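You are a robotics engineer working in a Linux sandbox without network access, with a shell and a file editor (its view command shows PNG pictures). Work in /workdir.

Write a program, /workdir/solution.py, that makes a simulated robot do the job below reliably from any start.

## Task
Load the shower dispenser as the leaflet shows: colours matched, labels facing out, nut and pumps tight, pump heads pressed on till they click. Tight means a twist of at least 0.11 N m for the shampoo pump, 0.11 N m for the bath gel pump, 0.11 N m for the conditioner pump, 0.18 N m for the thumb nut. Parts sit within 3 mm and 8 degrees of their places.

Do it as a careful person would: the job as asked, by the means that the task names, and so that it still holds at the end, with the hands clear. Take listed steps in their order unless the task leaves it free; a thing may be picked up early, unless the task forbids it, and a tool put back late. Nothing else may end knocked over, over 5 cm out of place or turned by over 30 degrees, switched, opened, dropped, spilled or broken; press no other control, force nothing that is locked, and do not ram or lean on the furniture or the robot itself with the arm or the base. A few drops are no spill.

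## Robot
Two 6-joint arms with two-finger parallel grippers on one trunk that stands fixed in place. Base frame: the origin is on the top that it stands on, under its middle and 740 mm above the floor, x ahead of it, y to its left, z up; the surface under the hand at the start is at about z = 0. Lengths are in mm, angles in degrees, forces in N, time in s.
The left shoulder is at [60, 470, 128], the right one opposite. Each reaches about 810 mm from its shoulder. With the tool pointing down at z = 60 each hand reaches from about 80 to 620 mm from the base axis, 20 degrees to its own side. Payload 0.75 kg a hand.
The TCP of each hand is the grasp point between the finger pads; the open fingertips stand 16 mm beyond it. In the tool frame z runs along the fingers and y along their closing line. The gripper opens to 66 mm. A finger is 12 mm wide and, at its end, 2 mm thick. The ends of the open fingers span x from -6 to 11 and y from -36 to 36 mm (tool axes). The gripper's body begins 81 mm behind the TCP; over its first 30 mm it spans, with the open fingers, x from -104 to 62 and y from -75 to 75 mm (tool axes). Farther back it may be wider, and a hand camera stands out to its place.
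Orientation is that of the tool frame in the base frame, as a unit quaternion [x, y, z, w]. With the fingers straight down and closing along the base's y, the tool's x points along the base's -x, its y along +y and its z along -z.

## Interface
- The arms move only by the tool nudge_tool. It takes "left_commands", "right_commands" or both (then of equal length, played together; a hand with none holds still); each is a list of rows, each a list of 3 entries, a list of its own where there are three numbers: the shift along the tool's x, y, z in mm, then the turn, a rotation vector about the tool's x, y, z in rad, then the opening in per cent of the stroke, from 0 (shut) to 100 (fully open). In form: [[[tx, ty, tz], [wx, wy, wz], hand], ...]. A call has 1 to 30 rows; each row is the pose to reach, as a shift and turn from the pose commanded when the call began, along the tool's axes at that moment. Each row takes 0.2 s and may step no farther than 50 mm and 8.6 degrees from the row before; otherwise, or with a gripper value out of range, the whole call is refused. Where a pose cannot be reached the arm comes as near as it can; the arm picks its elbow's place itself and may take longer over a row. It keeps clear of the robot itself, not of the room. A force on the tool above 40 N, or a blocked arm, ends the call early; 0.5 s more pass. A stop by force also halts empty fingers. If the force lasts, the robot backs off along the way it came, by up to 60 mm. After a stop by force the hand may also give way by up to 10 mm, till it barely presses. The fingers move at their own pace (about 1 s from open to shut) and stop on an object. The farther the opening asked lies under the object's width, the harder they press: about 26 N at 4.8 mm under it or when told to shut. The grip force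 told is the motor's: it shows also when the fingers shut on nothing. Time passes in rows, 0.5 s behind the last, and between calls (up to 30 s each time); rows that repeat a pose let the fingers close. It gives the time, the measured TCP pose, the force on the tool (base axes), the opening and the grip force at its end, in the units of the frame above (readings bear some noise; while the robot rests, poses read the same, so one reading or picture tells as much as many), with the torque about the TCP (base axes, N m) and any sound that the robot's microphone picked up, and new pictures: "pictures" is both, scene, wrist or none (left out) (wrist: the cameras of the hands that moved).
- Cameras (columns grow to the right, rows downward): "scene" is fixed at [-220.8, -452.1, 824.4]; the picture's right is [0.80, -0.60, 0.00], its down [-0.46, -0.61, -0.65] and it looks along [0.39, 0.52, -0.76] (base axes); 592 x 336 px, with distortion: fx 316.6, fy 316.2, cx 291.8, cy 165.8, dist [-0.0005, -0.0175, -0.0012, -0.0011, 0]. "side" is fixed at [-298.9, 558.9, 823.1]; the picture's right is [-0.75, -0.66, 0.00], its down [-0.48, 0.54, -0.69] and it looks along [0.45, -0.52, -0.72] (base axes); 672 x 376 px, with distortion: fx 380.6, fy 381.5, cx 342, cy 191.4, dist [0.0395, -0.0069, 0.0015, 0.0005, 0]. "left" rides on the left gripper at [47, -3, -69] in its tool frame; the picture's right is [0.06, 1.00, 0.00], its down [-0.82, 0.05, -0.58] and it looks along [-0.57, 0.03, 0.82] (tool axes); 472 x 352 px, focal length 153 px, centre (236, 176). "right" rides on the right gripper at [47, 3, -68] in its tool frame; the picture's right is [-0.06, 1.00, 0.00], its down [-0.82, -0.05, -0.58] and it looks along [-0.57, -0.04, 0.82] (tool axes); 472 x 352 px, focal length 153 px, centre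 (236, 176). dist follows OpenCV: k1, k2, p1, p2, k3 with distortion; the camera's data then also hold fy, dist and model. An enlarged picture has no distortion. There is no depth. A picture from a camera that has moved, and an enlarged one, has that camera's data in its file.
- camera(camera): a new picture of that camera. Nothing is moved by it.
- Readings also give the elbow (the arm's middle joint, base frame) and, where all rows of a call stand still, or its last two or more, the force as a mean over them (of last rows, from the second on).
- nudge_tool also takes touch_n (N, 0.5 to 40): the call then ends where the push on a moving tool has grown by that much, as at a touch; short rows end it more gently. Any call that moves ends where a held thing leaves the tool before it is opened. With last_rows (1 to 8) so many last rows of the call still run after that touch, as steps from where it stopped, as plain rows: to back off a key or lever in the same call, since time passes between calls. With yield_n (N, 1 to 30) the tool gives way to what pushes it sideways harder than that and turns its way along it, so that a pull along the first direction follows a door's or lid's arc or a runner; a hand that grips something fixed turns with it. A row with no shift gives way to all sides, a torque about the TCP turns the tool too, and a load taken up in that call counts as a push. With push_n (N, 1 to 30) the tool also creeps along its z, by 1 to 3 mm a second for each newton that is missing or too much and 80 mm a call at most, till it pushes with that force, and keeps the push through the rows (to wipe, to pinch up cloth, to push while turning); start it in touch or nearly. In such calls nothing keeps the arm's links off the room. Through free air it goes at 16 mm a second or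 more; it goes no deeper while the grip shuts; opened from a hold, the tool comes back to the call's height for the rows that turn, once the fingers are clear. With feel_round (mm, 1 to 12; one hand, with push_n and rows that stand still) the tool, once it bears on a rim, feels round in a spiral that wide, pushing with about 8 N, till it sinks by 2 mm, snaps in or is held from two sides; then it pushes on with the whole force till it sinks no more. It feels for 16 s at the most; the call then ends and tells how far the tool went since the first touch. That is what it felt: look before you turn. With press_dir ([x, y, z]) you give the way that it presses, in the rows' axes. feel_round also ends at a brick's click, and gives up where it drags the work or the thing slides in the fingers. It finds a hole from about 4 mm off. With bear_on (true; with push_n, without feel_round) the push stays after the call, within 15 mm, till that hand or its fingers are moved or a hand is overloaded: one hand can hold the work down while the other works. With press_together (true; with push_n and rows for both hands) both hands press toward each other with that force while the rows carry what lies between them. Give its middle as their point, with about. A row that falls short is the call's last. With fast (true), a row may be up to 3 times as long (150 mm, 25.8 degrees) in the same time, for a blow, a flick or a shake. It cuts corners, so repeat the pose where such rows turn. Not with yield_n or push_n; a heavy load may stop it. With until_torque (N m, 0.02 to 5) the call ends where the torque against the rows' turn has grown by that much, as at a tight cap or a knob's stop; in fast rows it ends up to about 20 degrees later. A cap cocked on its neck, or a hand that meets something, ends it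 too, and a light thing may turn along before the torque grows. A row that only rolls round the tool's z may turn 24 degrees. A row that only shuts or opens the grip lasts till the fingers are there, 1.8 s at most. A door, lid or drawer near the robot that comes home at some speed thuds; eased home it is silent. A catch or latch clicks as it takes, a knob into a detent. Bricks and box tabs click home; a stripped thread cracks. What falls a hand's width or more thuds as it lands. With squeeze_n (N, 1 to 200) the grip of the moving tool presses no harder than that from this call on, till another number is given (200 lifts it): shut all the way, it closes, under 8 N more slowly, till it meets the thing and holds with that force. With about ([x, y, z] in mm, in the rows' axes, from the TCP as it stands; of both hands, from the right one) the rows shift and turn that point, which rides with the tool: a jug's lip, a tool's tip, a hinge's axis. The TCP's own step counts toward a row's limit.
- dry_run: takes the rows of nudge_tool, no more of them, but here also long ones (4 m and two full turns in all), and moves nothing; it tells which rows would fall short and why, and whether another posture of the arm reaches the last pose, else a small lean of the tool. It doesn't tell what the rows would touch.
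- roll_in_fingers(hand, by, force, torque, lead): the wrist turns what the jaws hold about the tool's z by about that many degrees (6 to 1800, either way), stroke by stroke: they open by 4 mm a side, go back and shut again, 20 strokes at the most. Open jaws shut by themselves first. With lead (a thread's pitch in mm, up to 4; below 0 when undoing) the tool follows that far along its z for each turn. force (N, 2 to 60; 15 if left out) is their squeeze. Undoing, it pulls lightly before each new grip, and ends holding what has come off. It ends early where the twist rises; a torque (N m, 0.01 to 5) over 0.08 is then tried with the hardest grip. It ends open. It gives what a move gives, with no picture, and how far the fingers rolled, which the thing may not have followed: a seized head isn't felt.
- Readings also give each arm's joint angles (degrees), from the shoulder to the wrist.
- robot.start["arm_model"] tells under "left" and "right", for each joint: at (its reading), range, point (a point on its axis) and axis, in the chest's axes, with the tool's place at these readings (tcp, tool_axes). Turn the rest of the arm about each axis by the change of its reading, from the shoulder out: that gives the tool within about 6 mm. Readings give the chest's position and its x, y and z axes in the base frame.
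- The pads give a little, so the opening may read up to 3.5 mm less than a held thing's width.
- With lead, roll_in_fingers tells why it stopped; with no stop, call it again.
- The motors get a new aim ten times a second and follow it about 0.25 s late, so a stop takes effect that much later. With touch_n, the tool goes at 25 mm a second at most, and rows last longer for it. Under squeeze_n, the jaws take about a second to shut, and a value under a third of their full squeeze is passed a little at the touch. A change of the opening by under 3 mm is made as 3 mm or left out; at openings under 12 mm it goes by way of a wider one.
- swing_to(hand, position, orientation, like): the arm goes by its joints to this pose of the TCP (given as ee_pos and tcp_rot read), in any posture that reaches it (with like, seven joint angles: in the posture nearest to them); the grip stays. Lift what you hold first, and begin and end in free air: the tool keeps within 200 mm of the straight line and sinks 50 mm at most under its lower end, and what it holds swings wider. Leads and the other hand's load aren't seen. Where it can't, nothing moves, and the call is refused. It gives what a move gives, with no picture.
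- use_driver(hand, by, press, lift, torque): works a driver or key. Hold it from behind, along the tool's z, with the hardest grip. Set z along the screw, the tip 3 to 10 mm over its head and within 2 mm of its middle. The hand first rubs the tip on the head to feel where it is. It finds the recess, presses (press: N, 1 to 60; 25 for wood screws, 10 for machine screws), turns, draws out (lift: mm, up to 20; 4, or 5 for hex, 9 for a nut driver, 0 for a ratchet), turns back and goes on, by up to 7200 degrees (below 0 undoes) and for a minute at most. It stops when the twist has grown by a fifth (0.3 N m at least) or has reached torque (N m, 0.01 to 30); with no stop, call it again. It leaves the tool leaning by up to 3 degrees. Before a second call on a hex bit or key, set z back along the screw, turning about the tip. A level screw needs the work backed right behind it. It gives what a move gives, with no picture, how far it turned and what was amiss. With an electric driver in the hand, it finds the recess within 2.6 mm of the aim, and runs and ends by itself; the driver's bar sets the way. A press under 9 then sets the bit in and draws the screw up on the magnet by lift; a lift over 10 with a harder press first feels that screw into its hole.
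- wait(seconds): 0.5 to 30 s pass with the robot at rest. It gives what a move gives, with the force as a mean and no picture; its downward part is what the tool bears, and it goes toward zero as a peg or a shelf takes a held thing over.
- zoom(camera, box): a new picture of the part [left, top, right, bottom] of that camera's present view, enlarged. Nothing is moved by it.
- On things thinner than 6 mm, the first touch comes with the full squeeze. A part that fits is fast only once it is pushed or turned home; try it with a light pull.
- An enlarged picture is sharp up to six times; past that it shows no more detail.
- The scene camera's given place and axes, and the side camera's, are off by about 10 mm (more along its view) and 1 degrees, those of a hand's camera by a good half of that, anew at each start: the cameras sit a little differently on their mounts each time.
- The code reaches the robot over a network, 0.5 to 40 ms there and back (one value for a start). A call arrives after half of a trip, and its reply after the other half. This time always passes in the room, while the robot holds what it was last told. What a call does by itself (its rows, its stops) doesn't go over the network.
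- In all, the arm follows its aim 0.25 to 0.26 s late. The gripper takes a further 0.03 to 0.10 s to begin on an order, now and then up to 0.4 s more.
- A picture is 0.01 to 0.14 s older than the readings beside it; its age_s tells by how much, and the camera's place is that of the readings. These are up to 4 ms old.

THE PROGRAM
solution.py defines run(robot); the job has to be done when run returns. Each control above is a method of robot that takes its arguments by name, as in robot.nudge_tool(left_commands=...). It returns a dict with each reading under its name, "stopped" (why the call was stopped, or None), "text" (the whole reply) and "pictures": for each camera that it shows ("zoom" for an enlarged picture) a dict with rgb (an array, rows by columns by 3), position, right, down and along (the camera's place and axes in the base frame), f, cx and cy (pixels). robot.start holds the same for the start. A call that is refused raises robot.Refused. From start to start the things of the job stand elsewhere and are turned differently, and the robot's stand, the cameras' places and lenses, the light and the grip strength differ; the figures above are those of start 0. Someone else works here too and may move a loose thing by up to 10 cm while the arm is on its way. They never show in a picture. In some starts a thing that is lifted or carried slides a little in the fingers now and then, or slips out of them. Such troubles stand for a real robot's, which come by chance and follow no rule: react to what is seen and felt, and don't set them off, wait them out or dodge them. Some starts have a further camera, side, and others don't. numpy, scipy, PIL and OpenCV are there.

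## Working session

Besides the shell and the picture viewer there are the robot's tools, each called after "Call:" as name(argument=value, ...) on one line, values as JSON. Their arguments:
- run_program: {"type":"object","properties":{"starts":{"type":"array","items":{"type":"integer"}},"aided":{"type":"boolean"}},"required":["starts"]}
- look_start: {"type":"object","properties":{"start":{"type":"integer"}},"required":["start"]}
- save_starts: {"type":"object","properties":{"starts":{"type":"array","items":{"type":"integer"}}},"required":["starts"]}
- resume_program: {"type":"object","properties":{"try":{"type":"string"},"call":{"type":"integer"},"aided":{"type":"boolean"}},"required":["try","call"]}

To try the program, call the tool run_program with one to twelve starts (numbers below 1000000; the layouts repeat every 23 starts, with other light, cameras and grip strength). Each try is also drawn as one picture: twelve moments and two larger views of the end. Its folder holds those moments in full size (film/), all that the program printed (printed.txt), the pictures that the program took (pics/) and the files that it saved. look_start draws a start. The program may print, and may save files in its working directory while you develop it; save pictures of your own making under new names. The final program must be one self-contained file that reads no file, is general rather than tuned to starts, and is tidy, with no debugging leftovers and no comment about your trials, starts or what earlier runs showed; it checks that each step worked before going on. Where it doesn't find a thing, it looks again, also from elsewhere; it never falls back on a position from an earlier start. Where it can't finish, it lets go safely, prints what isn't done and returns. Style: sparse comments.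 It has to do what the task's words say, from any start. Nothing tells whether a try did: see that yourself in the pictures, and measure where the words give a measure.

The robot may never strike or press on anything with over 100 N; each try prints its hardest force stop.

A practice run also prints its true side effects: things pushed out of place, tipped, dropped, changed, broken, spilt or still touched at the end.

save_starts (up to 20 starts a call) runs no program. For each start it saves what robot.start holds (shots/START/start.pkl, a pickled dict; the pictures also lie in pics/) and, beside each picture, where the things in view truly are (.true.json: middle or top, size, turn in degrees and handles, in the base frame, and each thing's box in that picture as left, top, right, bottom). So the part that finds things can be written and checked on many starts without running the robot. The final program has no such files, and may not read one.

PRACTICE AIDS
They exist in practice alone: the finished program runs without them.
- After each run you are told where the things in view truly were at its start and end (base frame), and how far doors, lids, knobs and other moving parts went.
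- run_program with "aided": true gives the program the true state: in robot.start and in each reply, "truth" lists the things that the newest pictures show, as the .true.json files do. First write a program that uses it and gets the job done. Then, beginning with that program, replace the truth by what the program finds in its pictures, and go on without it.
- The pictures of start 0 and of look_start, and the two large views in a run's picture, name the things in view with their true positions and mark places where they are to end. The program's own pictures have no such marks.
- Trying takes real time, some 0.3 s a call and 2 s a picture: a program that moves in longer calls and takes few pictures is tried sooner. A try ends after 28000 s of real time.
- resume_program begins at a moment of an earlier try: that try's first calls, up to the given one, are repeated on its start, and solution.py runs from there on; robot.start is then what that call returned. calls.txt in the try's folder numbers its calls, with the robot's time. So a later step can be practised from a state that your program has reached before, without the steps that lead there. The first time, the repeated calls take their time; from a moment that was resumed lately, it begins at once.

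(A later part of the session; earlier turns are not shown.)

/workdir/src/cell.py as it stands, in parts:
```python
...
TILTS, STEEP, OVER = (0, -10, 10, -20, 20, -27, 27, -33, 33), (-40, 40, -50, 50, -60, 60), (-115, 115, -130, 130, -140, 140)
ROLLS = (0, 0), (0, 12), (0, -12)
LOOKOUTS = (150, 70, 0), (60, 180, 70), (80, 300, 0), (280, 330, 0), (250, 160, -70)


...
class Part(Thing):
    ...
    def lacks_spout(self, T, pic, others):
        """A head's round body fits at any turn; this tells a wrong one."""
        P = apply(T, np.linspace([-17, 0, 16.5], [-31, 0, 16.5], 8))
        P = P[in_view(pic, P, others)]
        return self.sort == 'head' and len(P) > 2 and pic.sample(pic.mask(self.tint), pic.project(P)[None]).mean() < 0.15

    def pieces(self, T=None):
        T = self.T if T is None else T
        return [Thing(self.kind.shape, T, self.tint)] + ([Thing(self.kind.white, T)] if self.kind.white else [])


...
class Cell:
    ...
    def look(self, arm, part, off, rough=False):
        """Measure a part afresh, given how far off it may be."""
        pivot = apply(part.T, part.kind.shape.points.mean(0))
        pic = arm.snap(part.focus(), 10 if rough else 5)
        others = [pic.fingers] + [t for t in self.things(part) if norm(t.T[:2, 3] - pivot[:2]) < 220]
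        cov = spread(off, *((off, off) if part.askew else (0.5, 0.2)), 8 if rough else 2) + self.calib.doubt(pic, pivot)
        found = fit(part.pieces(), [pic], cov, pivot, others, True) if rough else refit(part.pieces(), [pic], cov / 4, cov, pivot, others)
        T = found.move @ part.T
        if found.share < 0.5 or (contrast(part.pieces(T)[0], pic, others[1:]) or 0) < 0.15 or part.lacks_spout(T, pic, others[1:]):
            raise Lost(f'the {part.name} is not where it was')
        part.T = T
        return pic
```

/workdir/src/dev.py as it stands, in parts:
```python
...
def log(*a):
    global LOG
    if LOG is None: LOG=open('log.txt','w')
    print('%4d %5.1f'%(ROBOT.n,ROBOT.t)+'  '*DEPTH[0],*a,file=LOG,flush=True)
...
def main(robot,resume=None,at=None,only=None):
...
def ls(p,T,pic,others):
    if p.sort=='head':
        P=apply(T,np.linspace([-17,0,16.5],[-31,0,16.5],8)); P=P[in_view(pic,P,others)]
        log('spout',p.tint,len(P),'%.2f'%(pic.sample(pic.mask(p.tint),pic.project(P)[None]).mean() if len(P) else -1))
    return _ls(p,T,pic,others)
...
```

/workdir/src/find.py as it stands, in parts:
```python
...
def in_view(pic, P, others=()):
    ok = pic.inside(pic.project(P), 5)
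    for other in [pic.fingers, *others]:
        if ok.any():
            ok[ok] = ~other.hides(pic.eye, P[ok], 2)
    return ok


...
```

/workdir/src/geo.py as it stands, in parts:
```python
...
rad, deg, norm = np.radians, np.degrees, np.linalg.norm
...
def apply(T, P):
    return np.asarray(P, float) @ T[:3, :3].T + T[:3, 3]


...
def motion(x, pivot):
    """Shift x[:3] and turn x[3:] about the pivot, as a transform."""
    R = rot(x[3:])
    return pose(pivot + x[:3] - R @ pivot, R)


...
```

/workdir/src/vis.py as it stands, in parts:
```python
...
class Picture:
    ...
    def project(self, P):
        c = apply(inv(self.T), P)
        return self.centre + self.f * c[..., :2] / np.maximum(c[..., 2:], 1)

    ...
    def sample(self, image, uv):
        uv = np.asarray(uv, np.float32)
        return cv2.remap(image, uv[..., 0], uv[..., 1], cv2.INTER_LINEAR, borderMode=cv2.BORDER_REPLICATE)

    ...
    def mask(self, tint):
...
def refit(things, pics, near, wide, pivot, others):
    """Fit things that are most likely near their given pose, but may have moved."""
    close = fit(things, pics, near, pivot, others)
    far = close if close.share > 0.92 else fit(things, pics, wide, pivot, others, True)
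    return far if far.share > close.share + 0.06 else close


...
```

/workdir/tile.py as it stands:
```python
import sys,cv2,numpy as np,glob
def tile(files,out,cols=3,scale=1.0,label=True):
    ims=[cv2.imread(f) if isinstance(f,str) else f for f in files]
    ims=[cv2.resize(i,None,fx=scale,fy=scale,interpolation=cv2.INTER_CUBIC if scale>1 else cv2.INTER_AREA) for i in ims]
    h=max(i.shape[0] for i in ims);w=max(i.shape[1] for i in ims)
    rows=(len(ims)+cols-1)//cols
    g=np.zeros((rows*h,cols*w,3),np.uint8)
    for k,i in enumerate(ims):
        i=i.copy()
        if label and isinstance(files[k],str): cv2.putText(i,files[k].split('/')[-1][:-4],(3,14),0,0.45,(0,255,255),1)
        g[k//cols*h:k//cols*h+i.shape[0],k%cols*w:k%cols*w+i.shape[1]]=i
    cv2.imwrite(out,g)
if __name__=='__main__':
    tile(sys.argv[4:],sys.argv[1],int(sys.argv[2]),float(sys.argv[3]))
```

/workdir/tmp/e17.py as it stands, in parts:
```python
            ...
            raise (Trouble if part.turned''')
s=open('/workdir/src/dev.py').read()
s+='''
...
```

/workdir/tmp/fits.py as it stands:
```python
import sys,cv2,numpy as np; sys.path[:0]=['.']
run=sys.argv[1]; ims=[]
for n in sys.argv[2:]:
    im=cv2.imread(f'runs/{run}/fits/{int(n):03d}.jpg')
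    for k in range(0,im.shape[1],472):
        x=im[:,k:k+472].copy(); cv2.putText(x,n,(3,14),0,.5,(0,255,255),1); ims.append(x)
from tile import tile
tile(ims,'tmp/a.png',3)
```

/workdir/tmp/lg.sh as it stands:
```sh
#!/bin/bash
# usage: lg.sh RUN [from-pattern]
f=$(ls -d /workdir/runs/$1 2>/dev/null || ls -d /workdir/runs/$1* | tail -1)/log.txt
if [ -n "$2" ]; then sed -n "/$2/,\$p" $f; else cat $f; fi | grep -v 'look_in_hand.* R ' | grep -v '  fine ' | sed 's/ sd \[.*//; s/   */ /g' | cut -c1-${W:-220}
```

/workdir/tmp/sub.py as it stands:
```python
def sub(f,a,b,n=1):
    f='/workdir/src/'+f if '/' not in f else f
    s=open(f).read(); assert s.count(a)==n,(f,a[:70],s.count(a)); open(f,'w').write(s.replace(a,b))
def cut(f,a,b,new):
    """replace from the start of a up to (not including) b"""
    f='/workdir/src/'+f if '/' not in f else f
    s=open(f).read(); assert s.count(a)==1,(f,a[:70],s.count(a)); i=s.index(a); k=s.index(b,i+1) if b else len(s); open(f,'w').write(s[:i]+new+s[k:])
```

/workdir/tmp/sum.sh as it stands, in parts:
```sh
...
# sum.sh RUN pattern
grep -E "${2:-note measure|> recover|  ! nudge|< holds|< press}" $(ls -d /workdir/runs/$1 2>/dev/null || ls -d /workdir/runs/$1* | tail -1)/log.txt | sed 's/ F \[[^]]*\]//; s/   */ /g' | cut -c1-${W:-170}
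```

```bash
cd /workdir; for s in 35 40 43 30; do echo "=== $s"; grep -n -B7 -A1 'head is not where' runs/048_start$s/log.txt | sed 's/ sd \[.*//; s/   */ /g' | cut -c1-170; grep 'spot .*head' runs/048_start$s/log.txt | head -3; grep -A0 '< make_out' runs/048_start$s/log.txt | cut -c1-220; done
```

```text
=== 35
1009-1067 879.6 fit#337 look green 1.00 n293 [-0.0 0.1 -0.0 | -0.0 -0.0 -0.0]
1010-1067 879.6 spout green 8 1.00
1011-1069 879.6 < plan_to_seat {1.0, right, {T([-2.1 1.2 24. ] y-30 l180), 25.2, 7, T([0. 0. 0.] y0 l0)}, T([156.4 9.4 141.6] y-1 l0)}
1012-1069 879.6 > take right shampoo head {T([-2.1 1.2 24. ] y-30 l180), 25.2, 7, T([0. 0. 0.] y0 l0)}
1013-1072 881.9 < go right T([ 31.4 -303.2 63.5] y-68 l180) q[100. -26. 149. -0. 58. -12.]
1014-1073 881.9 fit#338 look green 0.00 n367 [0.0 0.0 0.0 | 0.0 0.0 0.0]
1015-1073 881.9 fit#339 look green R 0.00 n367 [0.0 0.0 0.0 | 0.0 0.0 0.0]
1016:1073 881.9 > recover shampoo head the shampoo head is not where it was
1017-1074 882.7 < set_opening 41.0 -> 41.0 0N
  92  76.9   < spot shampoo head T([  31.9 -305.7    0.9] y-37 l0)
  92  76.9   < spot bath gel head T([ 149.2 -308.1    0.1] y-16 l0)
  92  76.9   < spot conditioner head T([ 103.6 -226.9   -1.1] y-2 l0)
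1099 904.0       < make_out True
1099 904.0       < make_out T([ -29.2 -352.8   -0.7] y-17 l0) mid [ -39. -350.   10.] truth {'c': [-32.0, -350.0, 11.0], 'tilt': 0, 'yaw': -16.0, 'z': [0.0, 21.0]}
=== 40
1018-1105 912.8 fit#317 look green 1.00 n297 [-0.0 -0.0 -0.1 | -0.0 -0.0 0.0]
1019-1105 912.8 spout green 8 1.00
1020-1107 912.8 < plan_to_seat {0.9, right, {T([-2.1 1.2 24. ] y-30 l180), 25.2, 7, T([0. 0. 0.] y0 l0)}, T([160.2 10.2 141.6] y-0 l0)}
1021-1107 912.8 > take right shampoo head {T([-2.1 1.2 24. ] y-30 l180), 25.2, 7, T([0. 0. 0.] y0 l0)}
1022-1110 915.3 < go right T([ 20.1 -220.2 63. ] y-60 l180) q[ 99. -10. 135. 0. 55. -21.]
1023-1111 915.3 fit#318 look green 0.00 n360 [0.0 0.0 0.0 | 0.0 0.0 0.0]
1024-1111 915.3 fit#319 look green R 0.00 n360 [0.0 0.1 0.0 | 0.0 0.0 0.0]
1025:1111 915.3 > recover shampoo head the shampoo head is not where it was
1026-1112 916.2 < set_opening 41.1 -> 41.1 0N
  91  68.3   < spot shampoo head T([  20.9 -222.8    0.7] y-29 l0)
  91  68.3   < spot bath gel head T([ 117.4 -340.6    1.1] y-25 l0)
  91  68.3   < spot conditioner head T([ 159.1 -232.7    1.5] y0 l0)
1137 939.5       < make_out True
1137 939.5       < make_out T([ -16.7 -287.3   -1.3] y-7 l0) mid [ -27. -286.    9.] truth {'c': [-24.0, -288.0, 11.0], 'tilt': 0, 'yaw': -7.0, 'z': [0.0, 21.0]}
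=== 43
984-1071 900.1 fit#302 look green 1.00 n300 [0.0 0.0 -0.2 | -0.0 -0.0 -0.0]
985-1071 900.1 spout green 8 0.79
986-1073 900.1 < plan_to_seat {1.1, right, {T([-2.1 1.2 24. ] y-30 l180), 25.2, 7, T([0. 0. 0.] y0 l0)}, T([164.4 5.9 141.6] y-0 l0)}
987-1073 900.1 > take right shampoo head {T([-2.1 1.2 24. ] y-30 l180), 25.2, 7, T([0. 0. 0.] y0 l0)}
988-1076 903.0 < go right T([ 3.2 -275.5 62.1] y-37 l180) q[106. -20. 144. -0. 56. -37.]
989-1077 903.0 fit#303 look green 0.00 n349 [0.0 -0.0 -0.0 | -0.0 -0.0 -0.0]
990-1077 903.0 fit#304 look green R 0.00 n348 [0.0 -0.0 -0.0 | -0.0 -0.0 -0.0]
991:1077 903.0 > recover shampoo head the shampoo head is not where it was
992-1078 903.9 < set_opening 41.0 -> 41.0 0N
  93  79.0   < spot shampoo head T([   3.7 -275.8    1.4] y-6 l0)
  93  79.0   < spot bath gel head T([  76.  -298.6    1.3] y-20 l0)
  93  79.0   < spot conditioner head T([  79.9 -218.2    0.8] y-23 l0)
1103 924.6       < make_out True
1103 924.6       < make_out T([ -11.7 -331.3   -2.3] y8 l0) mid [ -22. -333.    8.] truth {'c': [-25.0, -331.0, 11.0], 'tilt': 0, 'yaw': 9.0, 'z': [0.0, 21.0]}
=== 30
1006-1068 884.7 > do shampoo head
1007-1068 884.7 > load shampoo head
1008-1068 884.7 > bring shampoo head
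1009-1068 884.7 > inspect shampoo head
1010-1071 888.5 < go right T([ 56.2 -142.7 146.8] y-89 l180) q[ 91. -4. 110. -0. 74. -0.]
1011-1072 888.5 fit#333 look green R 0.71 n286 [0.6 1.4 -0.7 | -0.0 -0.0 -0.7]
1012-1072 888.5 spout green 8 0.00
1013:1072 888.5 > recover shampoo head the shampoo head is not where it was
1014-1073 889.4 < set_opening 65.9 -> 65.9 0N
--
1150-1158 969.5 fit#402 look orange 1.00 n295 [0.0 0.0 -0.2 | -0.0 -0.0 -0.0]
1151-1158 969.5 spout orange 8 0.37
1152-1160 969.5 < plan_to_seat {1.2, right, {T([ 2.1 1.2 24. ] y-150 l180), 25.2, 7, T([0. 0. 0.] y0 l0)}, T([166. -49.9 141.6] y1 l0)}
1153-1160 969.5 > take right bath gel head {T([ 2.1 1.2 24. ] y-150 l180), 25.2, 7, T([0. 0. 0.] y0 l0)}
1154-1163 973.5 < go right T([ 31.4 -283.7 63.9] y-154 l180) q[ 99. -24. 146. -0. 57. 73.]
1155-1164 973.5 fit#403 look orange 0.00 n327 [0.0 0.0 0.0 | 0.0 -0.0 0.0]
1156-1164 973.5 fit#404 look orange R 0.00 n327 [0.0 0.0 0.0 | 0.0 -0.0 0.0]
1157:1164 973.5 > recover bath gel head the bath gel head is not where it was
1158-1165 974.3 < set_opening 41.0 -> 41.0 0N
  93  78.1   < spot shampoo head T([  54.3 -187.6    0.9] y-146 l0)
  93  78.1   < spot bath gel head T([  30.4 -286.1    1.9] y-3 l0)
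  93  78.1   < spot conditioner head T([  64.1 -236.     1.4] y-6 l0)
1098 913.5       < make_out True
1098 913.5       < make_out T([  54.5 -185.8   -0.3] y-5 l0) mid [  44. -185.   10.] truth {'c': [38.0, -187.0, 11.0], 'tilt': 0, 'yaw': -5.0, 'z': [0.0, 21.0]}
--
1190 997.0       < make_out True
1190 997.0       < make_out T([ -32.  -351.1    0.2] y5 l0) mid [ -43. -352.   11.] truth {'c': [-49.0, -354.0, 11.0], 'tilt': 0, 'yaw': 5.0, 'z': [0.0, 21.0]}
```

```bash
cd /workdir; cat tmp/pumps.sh; tmp/pumps.sh 048 | head -70; grep -h 'spout' runs/048_*/log.txt | awk '{print $(NF-2), $(NF-1), $NF}' | awk '$2>2{b=int($3*10)/10; c[$1" "b]++} END{for(k in c) print k,c[k]}' | sort
```

```text
#!/bin/bash
for d in /workdir/runs/$1*; do echo "$(basename $d)"; awk '/> screw /{printf "   %s:", $5} /note draw_up/{printf " %s@%.0f", $5+0, $6} /note stroke/{printf " |%s", ($5+0>0?"T":"")} /< screw/{s=1} s&&/note measure/{s=0; gsub(/[\[\]]/," "); printf "  h=%s\n", $8}' $d/log.txt | cut -c1-220; done
048_start30
   nut: | | | | | | | 0@-10 1@-9 2@-11 |T  h=-0.11
   shampoo: | | | 0@137 1@150 2@150 3@151 |T  h=0.47
   bath: | | | 0@137 1@150 2@148 3@148 |T  h=0.82
   conditioner: | | | 0@114 1@131 2@129 3@132 |T  h=0.68
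048_start35
   nut: | | | | | | | 0@-20 1@-23 2@-24 3@-26 4@-28 5@-30 6@-26 |T  h=-0.21
   shampoo: | | | 0@116 1@126 2@130 |T  h=0.18
   bath: | | | 0@116 1@132 2@132 3@135 |T  h=0.62
   conditioner: | | | 0@119 1@125 2@123 |T  h=0.5
048_start36
   nut: | | | | | | | 0@-21 1@-23 2@-22 |T  h=-0.22
   shampoo: | | | 0@119 1@144 2@144 3@145 |T  h=0.49
   bath: | | | 0@120 1@130 2@128 |T  h=0.45
   conditioner: | | | 0@119 1@140 2@144 3@144 |T  h=0.44
048_start37
   nut: | | | | | | | 0@17 1@27 2@29 |T  h=0.05
   shampoo: | | | 0@145 1@145 2@143 |T  h=0.21
   bath: | | | 0@115 1@123 2@124 |T  h=0.51
   conditioner: | | | 0@140 1@141 2@142 |T  h=0.34
048_start38
   nut: | | | | | | | 0@-3 1@4 2@2 |T  h=0.05
   shampoo: | | | 0@113 1@129 2@127 3@127 |T  h=0.51
   bath: | | | 0@131 1@142 2@146 |T  h=0.76
   conditioner: | | | 0@132 1@142 2@143 |T  h=0.33
048_start39
   nut: | | | | | | | 0@-32 1@-34 2@-36 3@-32 4@-15 5@-19 6@-21 7@-21 8@-23 9@-24 10@-24 11@-26 | 0@-120 | 0@-119 1@-117 2@-119 |T  h=-0.25
   shampoo: | | | 0@119 1@125 2@135 |T  h=0.25
   bath: | | | 0@115 1@131 2@131 3@129 |T  h=0.48
   conditioner: | | | 0@105 1@122 2@125 3@123 |T  h=0.59
048_start40
   nut: | | | | | | | 0@-36 1@-39 2@-41 3@-40 4@-23 5@-27 6@-29 7@-31 8@-33 9@-35 10@-37 11@-39 | 0@-131 1@-133 2@-133 |T  h=-0.1
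   shampoo: | | | 0@134 1@141 2@145 |T  h=0.47
   bath: | | | 0@126 1@135 2@133 |T  h=0.51
   conditioner: | | | 0@96 1@124 2@127 3@125 |T  h=0.51
048_start41
   nut: | | | | | | | 0@-16 1@-18 2@-20 3@-21 4@-20 |T  h=-0.26
   shampoo: | | | 0@122 1@127 2@127 |T  h=0.33
   bath: | | | 0@125 1@130 2@128 |T  h=0.59
   conditioner: | | | 0@109 1@127 2@128 3@128 |T  h=0.61
048_start42
   nut: | | | | | | | 0@-4 1@-1 2@-3 |T  h=-0.22
   shampoo: | | | 0@120 1@125 2@129 |T  h=0.26
   bath: | | | 0@111 1@129 2@138 3@138 |T  h=0.67
   conditioner: | | | 0@117 1@126 2@126 |T  h=0.59
048_start43
   nut: | | | | | | | 0@-12 1@-14 2@-16 3@-18 4@-20 5@-18 6@-17 |T  h=-1.09
   shampoo: | | | 0@110 1@125 2@126 3@126 |T  h=0.47
   bath: | | | 0@132 1@147 2@147 3@148 |T  h=0.65
   conditioner: | | | 0@130 1@143 2@143 3@144 |T  h=0.47
048_start44
   nut: | | | | | | | 0@1 1@2 2@0 |T  h=-0.28
   shampoo: | | | 0@120 1@129 2@127 |T  h=0.61
   bath: | | | 0@124 1@133 2@133 |T  h=0.47
   conditioner: | | | 0@112 1@129 2@130 3@133 |T  h=0.55
048_start45
green 0 1
green 0.3 2
green 0.6 4
green 0.7 6
green 0.8 8
green 0.9 3
green 1 65
orange 0.1 2
orange 0.3 8
orange 0.4 7
orange 0.5 8
orange 0.7 4
orange 0.8 2
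orange 0.9 1
orange 1 62
pink 0.9 6
pink 1 71
```

```bash
cd /workdir; grep -B1 -H 'spout orange [3-8] 0.[0-3]' runs/048_*/log.txt | sed 's/ sd \[.*//; s/   */ /g; s/runs.048_//; s/.log.txt//' | cut -c1-120
```

```text
start30-1157 969.5 fit#401 look orange R 1.00 n293 [-1.1 1.4 -1.9 | -0.1 -0.1 -1.0]
start30:1157 969.5 spout orange 8 0.37
start30-1158 969.5 fit#402 look orange 1.00 n295 [0.0 0.0 -0.2 | -0.0 -0.0 -0.0]
start30:1158 969.5 spout orange 8 0.37
--
start38-1153 976.7 fit#388 look orange R 1.00 n292 [0.5 1.3 -3.3 | -0.2 -0.1 -0.7]
start38:1153 976.7 spout orange 8 0.38
start38-1154 976.7 fit#389 look orange 1.00 n291 [-0.0 -0.0 -0.2 | -0.0 -0.0 -0.0]
start38:1154 976.7 spout orange 8 0.38
--
start39-1222 1016.9 fit#364 look orange R 1.00 n302 [0.4 -0.0 -1.1 | -0.0 -0.1 -1.4]
start39:1222 1016.9 spout orange 8 0.31
start39-1223 1016.9 fit#365 look orange 1.00 n303 [0.0 0.0 -0.1 | 0.0 -0.0 -0.0]
start39:1223 1016.9 spout orange 8 0.31
--
start42-1154 926.1 fit#354 look orange R 1.00 n298 [-0.1 0.3 -0.6 | -0.0 -0.1 -0.2]
start42:1154 926.1 spout orange 8 0.39
start42-1155 926.1 fit#355 look orange 1.00 n298 [0.0 0.0 -0.1 | -0.0 -0.0 -0.0]
start42:1155 926.1 spout orange 8 0.39
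--
start44-1177 966.4 fit#363 look orange R 1.00 n301 [0.5 -5.0 -3.0 | -0.2 -0.1 1.8]
start44:1177 966.4 spout orange 8 0.18
start44-1178 966.4 fit#364 look orange 0.99 n316 [0.0 -0.1 -0.1 | -0.0 -0.0 0.0]
start44:1178 966.4 spout orange 8 0.18
```

```bash
cd /workdir; python tmp/fits.py 048_start44 363 365 367; cp tmp/a.png tmp/b.png;  python tmp/fits.py 048_start39 364; python - <<'E'
import cv2,numpy as np
a=cv2.imread('tmp/b.png'); b=cv2.imread('tmp/a.png'); print(a.shape,b.shape)
cv2.imwrite('tmp/a.png',np.vstack([a,b]) if a.shape[1]==b.shape[1] else a)
E
grep -n 'spout orange' runs/048_start44/log.txt
```

```text
(352, 1416, 3) (352, 1416, 3)
1097:1177 966.4         spout orange 8 0.18
1099:1178 966.4         spout orange 8 0.18
1105:1184 969.3         spout orange 8 1.00
1109:1187 970.9         spout orange 8 1.00
1112:1190 972.7         spout orange 8 1.00
1162:1234 1005.2         spout orange 8 1.00
1163:1234 1005.2         spout orange 8 1.00
```

View /workdir/tmp/a.png

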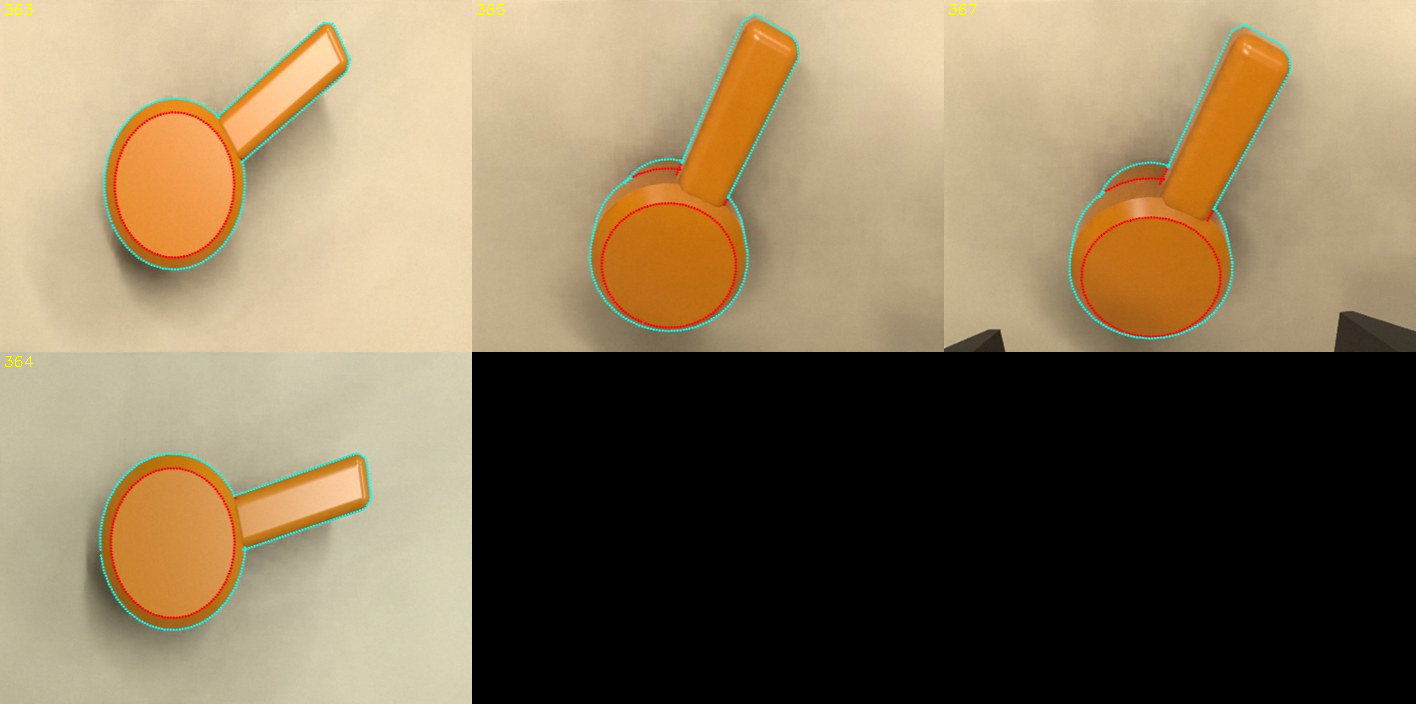

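```bash
cd /workdir; cat tmp/sub.py; cat > tmp/e18.py <<'E'
import sys; sys.path[:0]=['tmp']
from sub import *
sub('src/cell.py','''        P = apply(T, np.linspace([-17, 0, 16.5], [-31, 0, 16.5], 8))
        P = P[in_view(pic, P, others)]
        return self.sort == 'head' and len(P) > 2 and pic.sample(pic.mask(self.tint), pic.project(P)[None]).mean() < 0.15
''','''        P = apply(T, np.array([[(x, y, 16.5) for y in np.linspace(-3.4, 3.4, 7)] for x in range(-31, -16, 2)]))
        P = P[in_view(pic, P[:, 3], others)]
        return self.sort == 'head' and len(P) > 2 and pic.sample(pic.mask(self.tint), pic.project(P)).max(1).mean() < 0.2
''')
sub('src/cell.py','''        found = fit(part.pieces(), [pic], cov, pivot, others, True) if rough else refit(part.pieces(), [pic], cov / 4, cov, pivot, others)
        T = found.move @ part.T
        if found.share < 0.5 or''','''        T, share = None, -1
        for slant in LEANINGS if rough and part.sort == 'yoke' else [(0, 0, 0)]:
            guess = motion(np.r_[0, 0, 0, part.T[:3, :3] @ rad(slant)], pivot) @ part.T
            things = part.pieces(guess)
            found = fit(things, [pic], cov, pivot, others, True) if rough else refit(things, [pic], cov / 4, cov, pivot, others)
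            if found.share > share + 0.02:
                T, share = found.move @ guess, found.share
        if share < 0.5 or''')
sub('src/cell.py','''ROLLS = (0, 0), (0, 12), (0, -12)
''','''ROLLS = (0, 0), (0, 12), (0, -12)
LEANINGS = (0, 0, 0), (0, -12, 0), (0, -25, 0), (0, -38, 0), (0, 12, 0), (0, 25, 0), (10, 0, 0), (-10, 0, 0), (10, -15, 0), (-10, -15, 0)
''')
sub('src/dev.py','''        P=apply(T,np.linspace([-17,0,16.5],[-31,0,16.5],8)); P=P[in_view(pic,P,others)]
        log('spout',p.tint,len(P),'%.2f'%(pic.sample(pic.mask(p.tint),pic.project(P)[None]).mean() if len(P) else -1))''',
'''        P = apply(T, np.array([[(x, y, 16.5) for y in np.linspace(-3.4, 3.4, 7)] for x in range(-31, -16, 2)])); P=P[in_view(pic,P[:,3],others)]
        log('spout',p.tint,len(P),'%.2f'%(pic.sample(pic.mask(p.tint),pic.project(P)).max(1).mean() if len(P) else -1))''')
E
python tmp/e18.py; cat src/geo.py | sed -n 1,101p; cat solution.py; grep checkpoint runs/048_start45/log.txt; grep -h -A3 '> inspect yoke' runs/04[78]*/log.txt | grep -v '^--' | grep 'fit#' | sed 's/ sd \[.*//; s/   */ /g' | cut -c1-100 | awk 'NR<70'
```

```text
def sub(f,a,b,n=1):
    f='/workdir/src/'+f if '/' not in f else f
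    s=open(f).read(); assert s.count(a)==n,(f,a[:70],s.count(a)); open(f,'w').write(s.replace(a,b))
def cut(f,a,b,new):
    """replace from the start of a up to (not including) b"""
    f='/workdir/src/'+f if '/' not in f else f
    s=open(f).read(); assert s.count(a)==1,(f,a[:70],s.count(a)); i=s.index(a); k=s.index(b,i+1) if b else len(s); open(f,'w').write(s[:i]+new+s[k:])
import contextlib
import functools
import itertools
from types import SimpleNamespace

import cv2
import numpy as np
from scipy.spatial import ConvexHull, cKDTree
from scipy.spatial.transform import Rotation

rad, deg, norm = np.radians, np.degrees, np.linalg.norm


# ---------------------------------------------------------------- geometry

def rot(v):
    return cv2.Rodrigues(np.asarray(v, float))[0]


def rotvec(R):
    return Rotation.from_matrix(R).as_rotvec()


def rx(a):
    return rot([a, 0, 0])


def ry(a):
    return rot([0, a, 0])


def rz(a):
    return rot([0, 0, a])


def pose(p=(0, 0, 0), R=None):
    T = np.eye(4)
    T[:3, 3] = p
    if R is not None:
        T[:3, :3] = R
    return T


def inv(T):
    return pose(-T[:3, :3].T @ T[:3, 3], T[:3, :3].T)


def apply(T, P):
    return np.asarray(P, float) @ T[:3, :3].T + T[:3, 3]


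def shifted(T, d):
    return pose(T[:3, 3] + d, T[:3, :3])


def motion(x, pivot):
    """Shift x[:3] and turn x[3:] about the pivot, as a transform."""
    R = rot(x[3:])
    return pose(pivot + x[:3] - R @ pivot, R)


def gap(A, B):
    """Shift and turn that take pose B to pose A."""
    return np.r_[A[:3, 3] - B[:3, 3], rotvec(A[:3, :3] @ B[:3, :3].T)]


def skew(v):
    return np.array([[0, -v[2], v[1]], [v[2], 0, -v[0]], [-v[1], v[0], 0]])


def lever(d):
    """Refers a small shift and turn to a point that lies d farther on."""
    A = np.eye(6)
    A[:3, 3:] = -skew(d)
    return A


def spread(xy, z, tilt, turn):
    return np.diag(np.square([xy, xy, z, rad(tilt), rad(tilt), rad(turn)]))


def heading(T):
    return np.arctan2(T[1, 0], T[0, 0])


def lean(T):
    return deg(np.arccos(np.clip(T[2, 2], -1, 1)))


def upright(T, z):
    return pose([*T[:2, 3], z], rz(heading(T)))


def lattice(low, high, step):
    """Points that fill a box, as upright columns."""
    P = np.stack(np.meshgrid(*(np.arange(a, b, step) for a, b in zip(low, high))), -1)
    return P.reshape(-1, *P.shape[2:])


def ramp(x, lo, hi):
    return np.clip((x - lo) / (hi - lo), 0, 1)
import sys; sys.path.insert(0,'/workdir/src')
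import dev
from dev import *
dev.SAVE=1; dev.FINELOG=False
def run(robot):
    main(robot)
  91  71.4 == checkpoint survey call 91
 164 127.4 == checkpoint bottle_pink call 164
 217 163.3 == checkpoint bottle_orange call 217
 275 201.7 == checkpoint bottle_green call 275
 265 187.2 fit#97 look black R 0.98 n351 [-0.8 -0.0 -2.4 | -0.0 0.1 0.2]
 266 187.2 fit#98 look black 0.97 n380 [-0.0 0.0 0.0 | -0.0 -0.0 -0.0]
 267 196.8 fit#100 look black R 0.75 n311 [-0.6 -3.5 6.1 | 7.5 -3.7 -1.3]
 268 196.8 fit#101 look black 0.79 n331 [-0.0 -0.0 0.2 | 0.3 -0.3 -0.0]
 275 202.9 fit#113 look black R 0.82 n352 [-2.2 0.2 2.0 | -2.4 -15.3 0.6]
 276 202.9 fit#114 look black 0.79 n379 [-0.0 -0.1 0.1 | 0.0 -0.4 -0.0]
 254 181.8 fit#98 look black R 0.73 n314 [0.6 -0.0 14.4 | -2.3 8.8 -0.4]
 255 181.8 fit#99 look black 0.76 n326 [0.1 0.1 0.6 | 0.2 0.5 -0.1]
 271 192.0 fit#100 look black R 0.84 n337 [-1.5 -2.0 5.0 | 0.1 2.0 -0.2]
 272 192.0 fit#101 look black 0.85 n358 [0.0 -0.0 -0.1 | -0.0 0.0 -0.0]
 261 182.1 fit#111 look black R 1.00 n306 [-1.0 -0.5 -2.2 | 0.3 0.4 0.4]
 262 182.1 fit#112 look black 0.98 n328 [0.1 0.0 0.1 | -0.1 0.0 0.0]
 275 192.8 fit#105 look black R 0.98 n306 [-2.1 -1.4 -2.7 | -0.2 0.2 0.0]
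 276 192.8 fit#106 look black 0.98 n329 [0.0 -0.0 0.1 | 0.0 -0.1 0.0]
 314 224.9 fit#114 look black R 0.80 n360 [-1.7 -1.8 0.5 | -0.7 -12.9 -0.4]
 315 224.9 fit#115 look black 0.81 n385 [-0.0 -0.0 0.2 | -0.0 -0.5 0.0]
 278 203.4 fit#99 look black R 0.85 n306 [-0.1 -1.4 2.1 | 6.6 -5.8 -1.3]
 279 203.4 fit#100 look black 0.83 n331 [0.0 0.1 0.1 | 0.3 -0.0 -0.0]
 263 185.8 fit#100 look black R 0.91 n305 [0.4 -1.4 3.0 | -0.4 13.6 0.7]
 264 185.8 fit#101 look black 0.89 n325 [-0.1 0.1 -0.1 | -0.0 0.1 -0.0]
 260 186.9 fit#103 look black R 0.74 n403 [0.9 1.0 6.0 | -0.1 -0.1 -0.1]
 261 186.9 fit#104 look black 0.76 n428 [-0.0 -0.0 0.1 | 0.1 -0.0 0.0]
 264 185.2 fit#99 look black R 0.81 n308 [-0.3 -3.5 6.4 | 9.9 2.9 -0.2]
 265 185.2 fit#100 look black 0.78 n329 [0.0 0.0 0.1 | 0.1 -0.0 0.0]
 286 214.2 fit#106 look black R 0.80 n363 [-1.6 -2.8 1.3 | -0.5 -12.7 -0.2]
 287 214.2 fit#107 look black 0.81 n387 [-0.0 0.0 0.1 | -0.1 -0.3 0.0]
 278 208.0 fit#105 look black R 0.72 n326 [-1.1 -0.5 4.7 | -4.2 -9.5 -0.1]
 279 208.0 fit#106 look black 0.69 n345 [-0.1 -0.1 0.8 | 0.5 -0.4 0.1]
 270 195.1 fit#103 look black R 0.83 n318 [0.5 -4.8 6.0 | 0.3 1.5 0.2]
 271 195.1 fit#104 look black 0.82 n332 [-0.0 0.0 -0.1 | 0.1 -0.1 0.0]
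 329 240.5 fit#115 look black R 0.85 n314 [-0.1 -2.4 6.6 | 0.9 1.9 0.1]
 330 240.5 fit#116 look black 0.85 n331 [-0.0 -0.0 -0.2 | -0.2 -0.1 0.0]
 370 269.4 fit#124 look black R 0.82 n308 [-1.4 -2.1 7.4 | 9.4 0.4 1.5]
 371 269.4 fit#125 look black 0.84 n333 [0.0 0.0 0.1 | 0.2 -0.1 -0.0]
 307 231.6 fit#123 look black R 0.84 n311 [-1.1 -5.3 6.3 | 9.4 1.8 0.7]
 308 231.6 fit#124 look black 0.84 n331 [-0.0 -0.0 0.0 | 0.0 0.0 -0.0]
 286 217.9 fit#111 look black R 0.92 n307 [-0.3 -3.4 3.6 | -0.2 14.3 0.1]
 287 217.9 fit#112 look black 0.87 n324 [0.1 -0.1 0.2 | 0.2 0.1 0.0]
 291 206.0 fit#120 look black R 0.81 n306 [-0.3 -0.9 1.6 | 2.3 -14.8 -0.4]
 292 206.0 fit#121 look black 0.79 n326 [-0.0 -0.0 0.2 | 0.2 -0.5 0.0]
 271 204.4 fit#104 look black R 0.98 n302 [0.2 2.6 -3.4 | -0.1 -0.0 0.0]
 272 204.4 fit#105 look black 0.98 n330 [0.0 -0.0 0.2 | 0.2 0.2 0.0]
 259 191.5 fit#99 look black R 0.96 n312 [0.1 1.8 -3.3 | 0.9 -0.1 -0.1]
 260 191.5 fit#100 look black 0.93 n341 [0.0 0.0 -0.0 | -0.0 -0.0 0.0]
 283 210.2 fit#109 look black R 0.85 n304 [-0.7 -1.4 2.5 | 6.5 9.5 1.0]
 284 210.2 fit#110 look black 0.84 n328 [-0.0 -0.1 0.1 | 0.0 0.2 0.0]
 265 187.1 fit#102 look black R 0.97 n337 [0.7 -1.5 -0.1 | -0.2 0.0 0.4]
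 266 187.1 fit#103 look black 0.98 n360 [-0.0 -0.0 0.1 | -0.0 0.1 -0.0]
 279 207.0 fit#109 look black R 0.55 n342 [0.5 -2.7 0.6 | 2.2 2.1 -0.6]
 280 207.0 fit#110 look black 0.53 n363 [0.0 -0.2 -0.5 | -0.1 -0.3 0.0]
 304 222.8 fit#114 look black R 0.53 n346 [0.7 -1.5 1.6 | 2.4 0.9 -0.6]
 305 222.8 fit#115 look black 0.53 n369 [-0.0 -0.1 -0.1 | -0.1 -0.1 0.0]
 332 239.8 fit#121 look black R 0.53 n345 [0.9 -1.6 2.0 | 2.0 1.9 -0.6]
 333 239.8 fit#122 look black 0.51 n368 [0.0 0.0 0.2 | 0.1 -0.2 -0.0]
 358 256.1 fit#126 look black R 0.55 n347 [0.2 -1.4 2.1 | 2.6 2.2 -0.4]
 359 256.1 fit#127 look black 0.53 n370 [-0.0 -0.0 -0.3 | -0.2 -0.2 0.1]
 387 272.1 fit#131 look black R 0.54 n347 [1.2 -1.1 0.8 | 1.9 2.4 -0.6]
 388 272.1 fit#132 look black 0.54 n370 [-0.0 -0.0 -0.1 | 0.4 -0.6 -0.0]
 416 288.4 fit#136 look black R 0.53 n346 [0.6 -1.2 0.2 | 2.2 1.8 -0.7]
 417 288.4 fit#137 look black 0.55 n370 [0.1 -0.0 0.3 | -0.0 -0.1 0.0]
 446 304.4 fit#141 look black R 0.53 n345 [0.6 -1.0 1.0 | 2.0 1.7 -0.7]
 447 304.4 fit#142 look black 0.52 n370 [-0.0 -0.0 -0.1 | 0.1 -0.1 -0.0]
 475 321.0 fit#146 look black R 0.54 n347 [0.5 -1.3 2.0 | 1.7 2.3 -0.6]
 476 321.0 fit#147 look black 0.54 n371 [0.0 -0.1 -0.2 | 0.8 -0.3 -0.0]
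 506 337.3 fit#151 look black R 0.53 n348 [0.9 -1.8 2.4 | 2.3 1.9 -0.5]
 507 337.3 fit#152 look black 0.53 n370 [-0.0 0.0 0.1 | 0.3 -0.0 -0.0]
```

```bash
cd /workdir; cat > solution.py <<'E'
import sys; sys.path.insert(0,'/workdir/src')
import dev
from dev import *
dev.SAVE=1; dev.FINELOG=False
def run(robot):
    main(robot,'/workdir/runs/048_start45/ck_bottle_green.pkl',only=('yoke','nut'))
E
```

```text
(no output)
```

Call:
resume_program(try="048_start45", call=275, aided=true)

```text
start 45: the program ran to its end; ended at 438 s after 248 calls; force stops 0; side effects: none; picture: runs/049_start45/film.png
truly, at the start (base frame, mm): square shampoo bottle middle [149.0, 283.0, 63.0], turned -77.0 degrees; square bath gel bottle middle [201.0, 202.0, 63.0], turned -103.0 degrees; square conditioner bottle middle [252.0, 396.0, 63.0], turned -86.0 degrees; locking yoke middle [17.0, 247.0, 19.0], turned -71.0 degrees; thumb nut middle [159.0, -148.0, 8.0], turned -103.0 degrees; shampoo pump middle [220.0, -332.0, 79.0], turned -90.0 degrees; bath gel pump middle [220.0, -208.0, 79.0], turned -90.0 degrees; conditioner pump middle [220.0, -270.0, 79.0], turned -90.0 degrees; shampoo pump head middle [66.0, -126.0, 11.0], turned -54.0 degrees; bath gel pump head middle [86.0, -352.0, 11.0], turned -84.0 degrees; conditioner pump head middle [66.0, -220.0, 11.0], turned -68.0 degrees; leaflet middle [443.0, 12.0, 133.0], turned -109.0 degrees
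truly, at the end (base frame, mm): square shampoo bottle middle [159.0, 61.0, 71.0], turned -90.0 degrees; square bath gel bottle middle [159.0, 1.0, 71.0], turned -90.0 degrees; square conditioner bottle middle [159.0, -59.0, 71.0], turned -90.0 degrees; locking yoke middle [181.0, 2.0, 116.0], turned -91.0 degrees; thumb nut middle [212.0, 0.0, 126.0], turned 146.0 degrees; shampoo pump middle [220.0, -332.0, 79.0], turned -90.0 degrees; bath gel pump middle [220.0, -208.0, 79.0], turned -90.0 degrees; conditioner pump middle [220.0, -270.0, 79.0], turned -90.0 degrees; shampoo pump head middle [66.0, -126.0, 11.0], turned -54.0 degrees; bath gel pump head middle [86.0, -352.0, 11.0], turned -84.0 degrees; conditioner pump head middle [66.0, -220.0, 11.0], turned -68.0 degrees
ok real 207 in calls 196 23:15:31
```

```bash
cd /workdir; W=170 tmp/lg.sh 049_start45 | head -50
```

```text
 275 0.0 > do yoke
 275 0.0 > load yoke
 275 0.0 > bring yoke
 275 0.0 > inspect yoke
 278 206.3 < go left T([-18.1 206.7 200.9] y73 l180) q[107. -16. 112. 0. 84. 0.]
 279 206.3 fit#1 look black R 0.53 n342 [0.4 -2.5 0.9 | 2.1 2.0 -0.6]
 279 206.3 fit#2 look black R 0.69 n341 [-1.8 -2.3 5.6 | 3.9 -10.5 -0.4]
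 279 206.3 fit#3 look black R 0.69 n341 [-1.8 -2.3 5.7 | -0.2 1.6 -0.4]
 279 206.3 fit#4 look black R 0.69 n341 [-1.8 -2.3 5.8 | -4.4 13.7 -0.3]
 279 206.3 fit#5 look black R 0.52 n343 [0.4 -2.4 1.4 | 5.5 -8.2 -0.8]
 279 206.3 fit#6 look black R 0.46 n333 [0.3 -2.1 1.5 | 3.8 -11.1 -0.5]
 279 206.3 fit#7 look black R 0.54 n341 [0.4 -2.5 0.8 | -7.0 -1.3 -0.6]
 279 206.3 fit#8 look black R 0.52 n341 [0.4 -2.5 -0.2 | 11.0 3.7 -0.6]
 279 206.3 fit#9 look black R 0.69 n341 [-1.8 -2.3 5.6 | -6.2 -10.8 -2.4]
 279 206.3 fit#10 look black R 0.69 n341 [-1.8 -2.3 5.7 | 12.2 -4.4 1.7]
 280 206.3 fit#11 look black 0.66 n365 [0.0 -0.1 -0.0 | -0.0 -0.0 0.0]
 280 206.3 fit#12 look black R 0.66 n365 [0.0 -0.1 -0.0 | 0.0 -0.0 0.0]
 282 206.3 < plan_to_seat {7.2, left, {T([-0. 28.6 16. ] y90 l180), 40, 14, T([0. 0. 0.] y0 l0)}, T([154.1 2.4 113.5] y-0 l0)}
 282 206.3 > take left yoke {T([-0. 28.6 16. ] y90 l180), 40, 14, T([0. 0. 0.] y0 l0)}
 285 210.3 < go left T([-22.2 268.5 64.5] y109 l157) q[124. -3. 132. -14. 72. 60.]
 286 210.3 fit#13 look black 0.67 n336 [-0.1 0.0 -1.1 | -0.3 -0.5 0.2]
 286 210.3 fit#14 look black R 0.67 n336 [-0.1 0.0 -1.1 | -0.3 -0.5 0.2]
 288 211.9 < settle True [-0.3 -0.2 0.3 | -0.2 0.0 -0.1]
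 289 211.9 fit#15 look black 0.70 n335 [-0.7 -0.7 0.3 | -0.3 0.2 -0.1]
 289 211.9 fit#16 look black R 0.70 n335 [-0.7 -0.7 0.3 | -0.3 0.2 -0.1]
 291 213.7 < settle True [-0.1 -1.1 0.7 | -0.0 0.1 0.3]
 292 213.7 fit#17 look black 0.65 n324 [0.7 0.3 -0.5 | 0.1 0.2 0.0]
 292 213.7 fit#18 look black R 0.65 n324 [0.7 0.3 -0.5 | 0.0 0.2 0.0]
 295 216.0 < settle True [0.5 -0.1 -0.3 | 0.1 -0.4 0.1]
 296 216.9 < set_opening 46.0 -> 45.8 0N
 298 218.5 < settle True [0.0 0.3 -1.8 | 0.2 0.1 0.2]
 299 219.4 < set_opening 0.0 -> 38.7 33N
 301 220.8 fit#19 look_in_hand black 0.88 n275 [0.4 -1.3 -0.0 | -0.3 0.5 -0.2]
 304 224.5 < go left T([154.2 31.9 179.9] y89 l179) q[ 78. 18. 75. -1. 87. -13.]
 304 224.5 > line_up left (8, 3) [0. 0. 0.]
 306 224.5 fit#21 look_in_hand black 0.96 n535 [0.0 -0.1 0.2 | -0.0 0.7 -0.0]
 306 224.5 fit#22 home None 0.94 n163 [-0.6 0.0 0.7 | -0.2 -0.2 -0.1]
 306 224.5 < home miss [-1.8 0.3 -50.0 | -0.1 -0.8 -0.3] hold T([-29.5 0.2 17.8] y89 l179) op 38.9
 307 225.6 < settle True [-0.1 -0.4 1.9 | -0.4 -0.4 0.1]
 309 225.6 fit#23 look_in_hand black 0.90 n553 [0.0 0.1 -0.1 | -0.0 0.4 -0.0]
 309 225.6 fit#25 home None 0.88 n200 [0.2 0.0 -1.0 | -0.0 -0.1 0.1]
 309 225.6 fit#26 home None R 0.67 n176 [0.2 -3.1 -4.9 | -1.5 -0.6 -0.3]
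 309 225.6 < home miss [0.1 -0.4 -27.5 | -0.4 -0.9 0.3] hold T([-29.4 0.2 17.9] y90 l178) op 38.9
 310 226.7 < settle True [0.2 -0.1 2.3 | -0.5 0.0 -0.2]
 312 226.7 fit#27 look_in_hand black 0.91 n552 [-0.0 -0.0 0.1 | 0.0 0.3 -0.0]
 312 226.7 fit#29 home None 0.84 n203 [0.0 -0.2 0.4 | 0.0 -0.2 -0.0]
 312 226.7 fit#30 home None R 0.59 n157 [2.4 -5.5 -3.1 | 0.1 0.5 -0.6]
 312 226.7 < home miss [0.3 -0.3 -25.9 | -0.4 -0.5 -0.2] hold T([-29.4 0.1 17.9] y90 l178) op 38.9
 320 233.0 < settle False [0.7 0.2 -0.5 | 0.0 -0.3 -0.1]
 322 233.0 fit#31 look_in_hand black 0.92 n556 [0.1 0.0 -0.0 | -0.0 0.2 -0.0]
```

```bash
cd /workdir; python tmp/fits.py 049_start45 11 13 17; python - <<'E'
import cv2,glob,numpy as np
fs=sorted(glob.glob('runs/049_start45/pics/*.png')); print(fs[:8])
a=cv2.imread('tmp/a.png'); b=np.hstack([cv2.imread(f) for f in fs if 'zoom' in f][1:4]); print(a.shape,b.shape)
cv2.imwrite('tmp/a.png',np.vstack([a,b]))
E
```

```text
['runs/049_start45/pics/305_zoom.png', 'runs/049_start45/pics/309_zoom.png', 'runs/049_start45/pics/310_zoom.png', 'runs/049_start45/pics/317_zoom.png', 'runs/049_start45/pics/320_zoom.png', 'runs/049_start45/pics/323_zoom.png', 'runs/049_start45/pics/333_zoom.png', 'runs/049_start45/pics/337_zoom.png']
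(352, 1416, 3) (352, 1416, 3)
```

View /workdir/tmp/a.png

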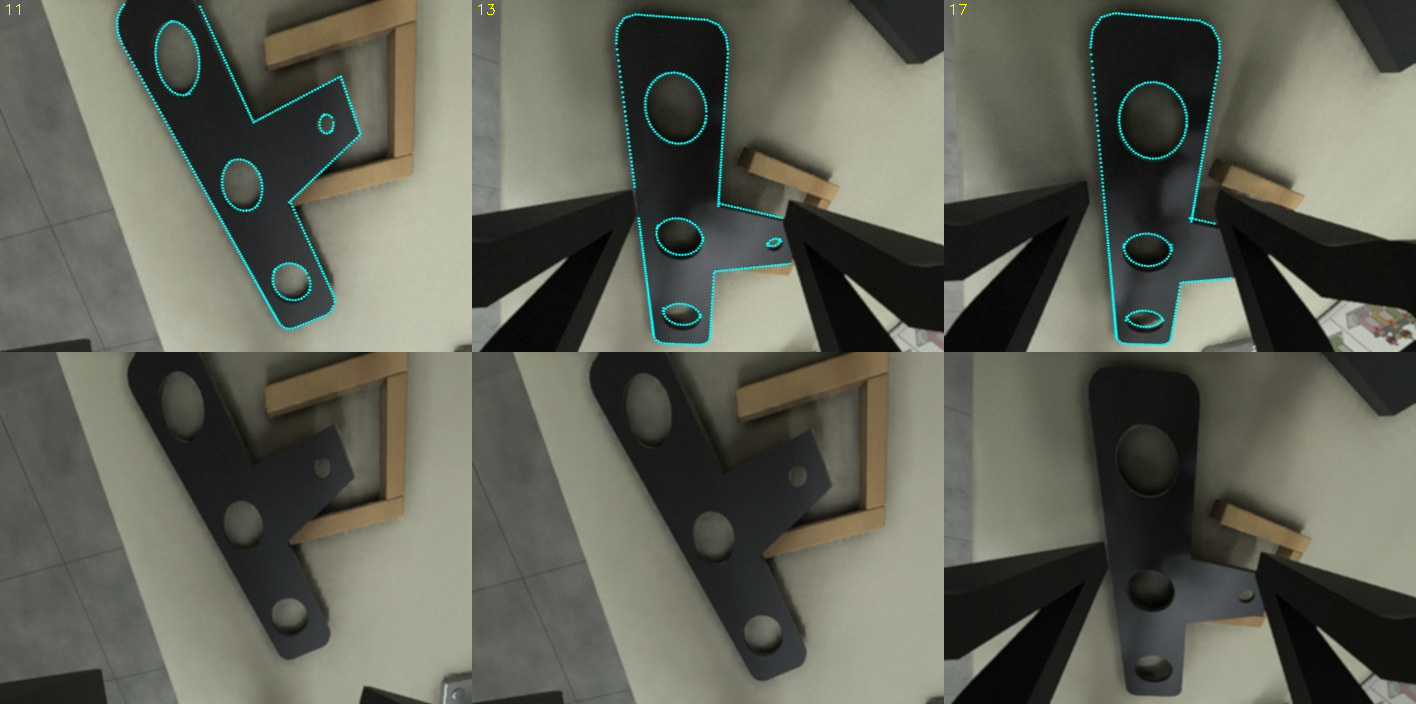

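```bash
cd /workdir; cat > tmp/e19.py <<'E'
import sys; sys.path[:0]=['tmp']
from sub import *
cut('cell.py','LEANINGS = (0','\nLOOKOUTS','LEANINGS = list(itertools.product((0, 10, -10), (0, -15, -30, 15), [0]))')
sub('cell.py','if share < 0.5 or (contrast','if share < 0.45 or (contrast')
E
python tmp/e19.py; cp tmp/wrap.py solution.py; cat solution.py; sed -n 1,12p src/cell.py
```

```text
import sys; sys.path.insert(0,'/workdir/src')
import dev
from dev import *
dev.SAVE=1; dev.FINELOG=False
def run(robot):
    main(robot)
from find import *


# ---------------------------------------------------------------- the work place

UP, ROUND = np.array([0, 0, 1.0]), list(range(0, 360, 15))
TILTS, STEEP, OVER = (0, -10, 10, -20, 20, -27, 27, -33, 33), (-40, 40, -50, 50, -60, 60), (-115, 115, -130, 130, -140, 140)
ROLLS = (0, 0), (0, 12), (0, -12)
LEANINGS = list(itertools.product((0, 10, -10), (0, -15, -30, 15), [0]))
LOOKOUTS = (150, 70, 0), (60, 180, 70), (80, 300, 0), (280, 330, 0), (250, 160, -70)
```

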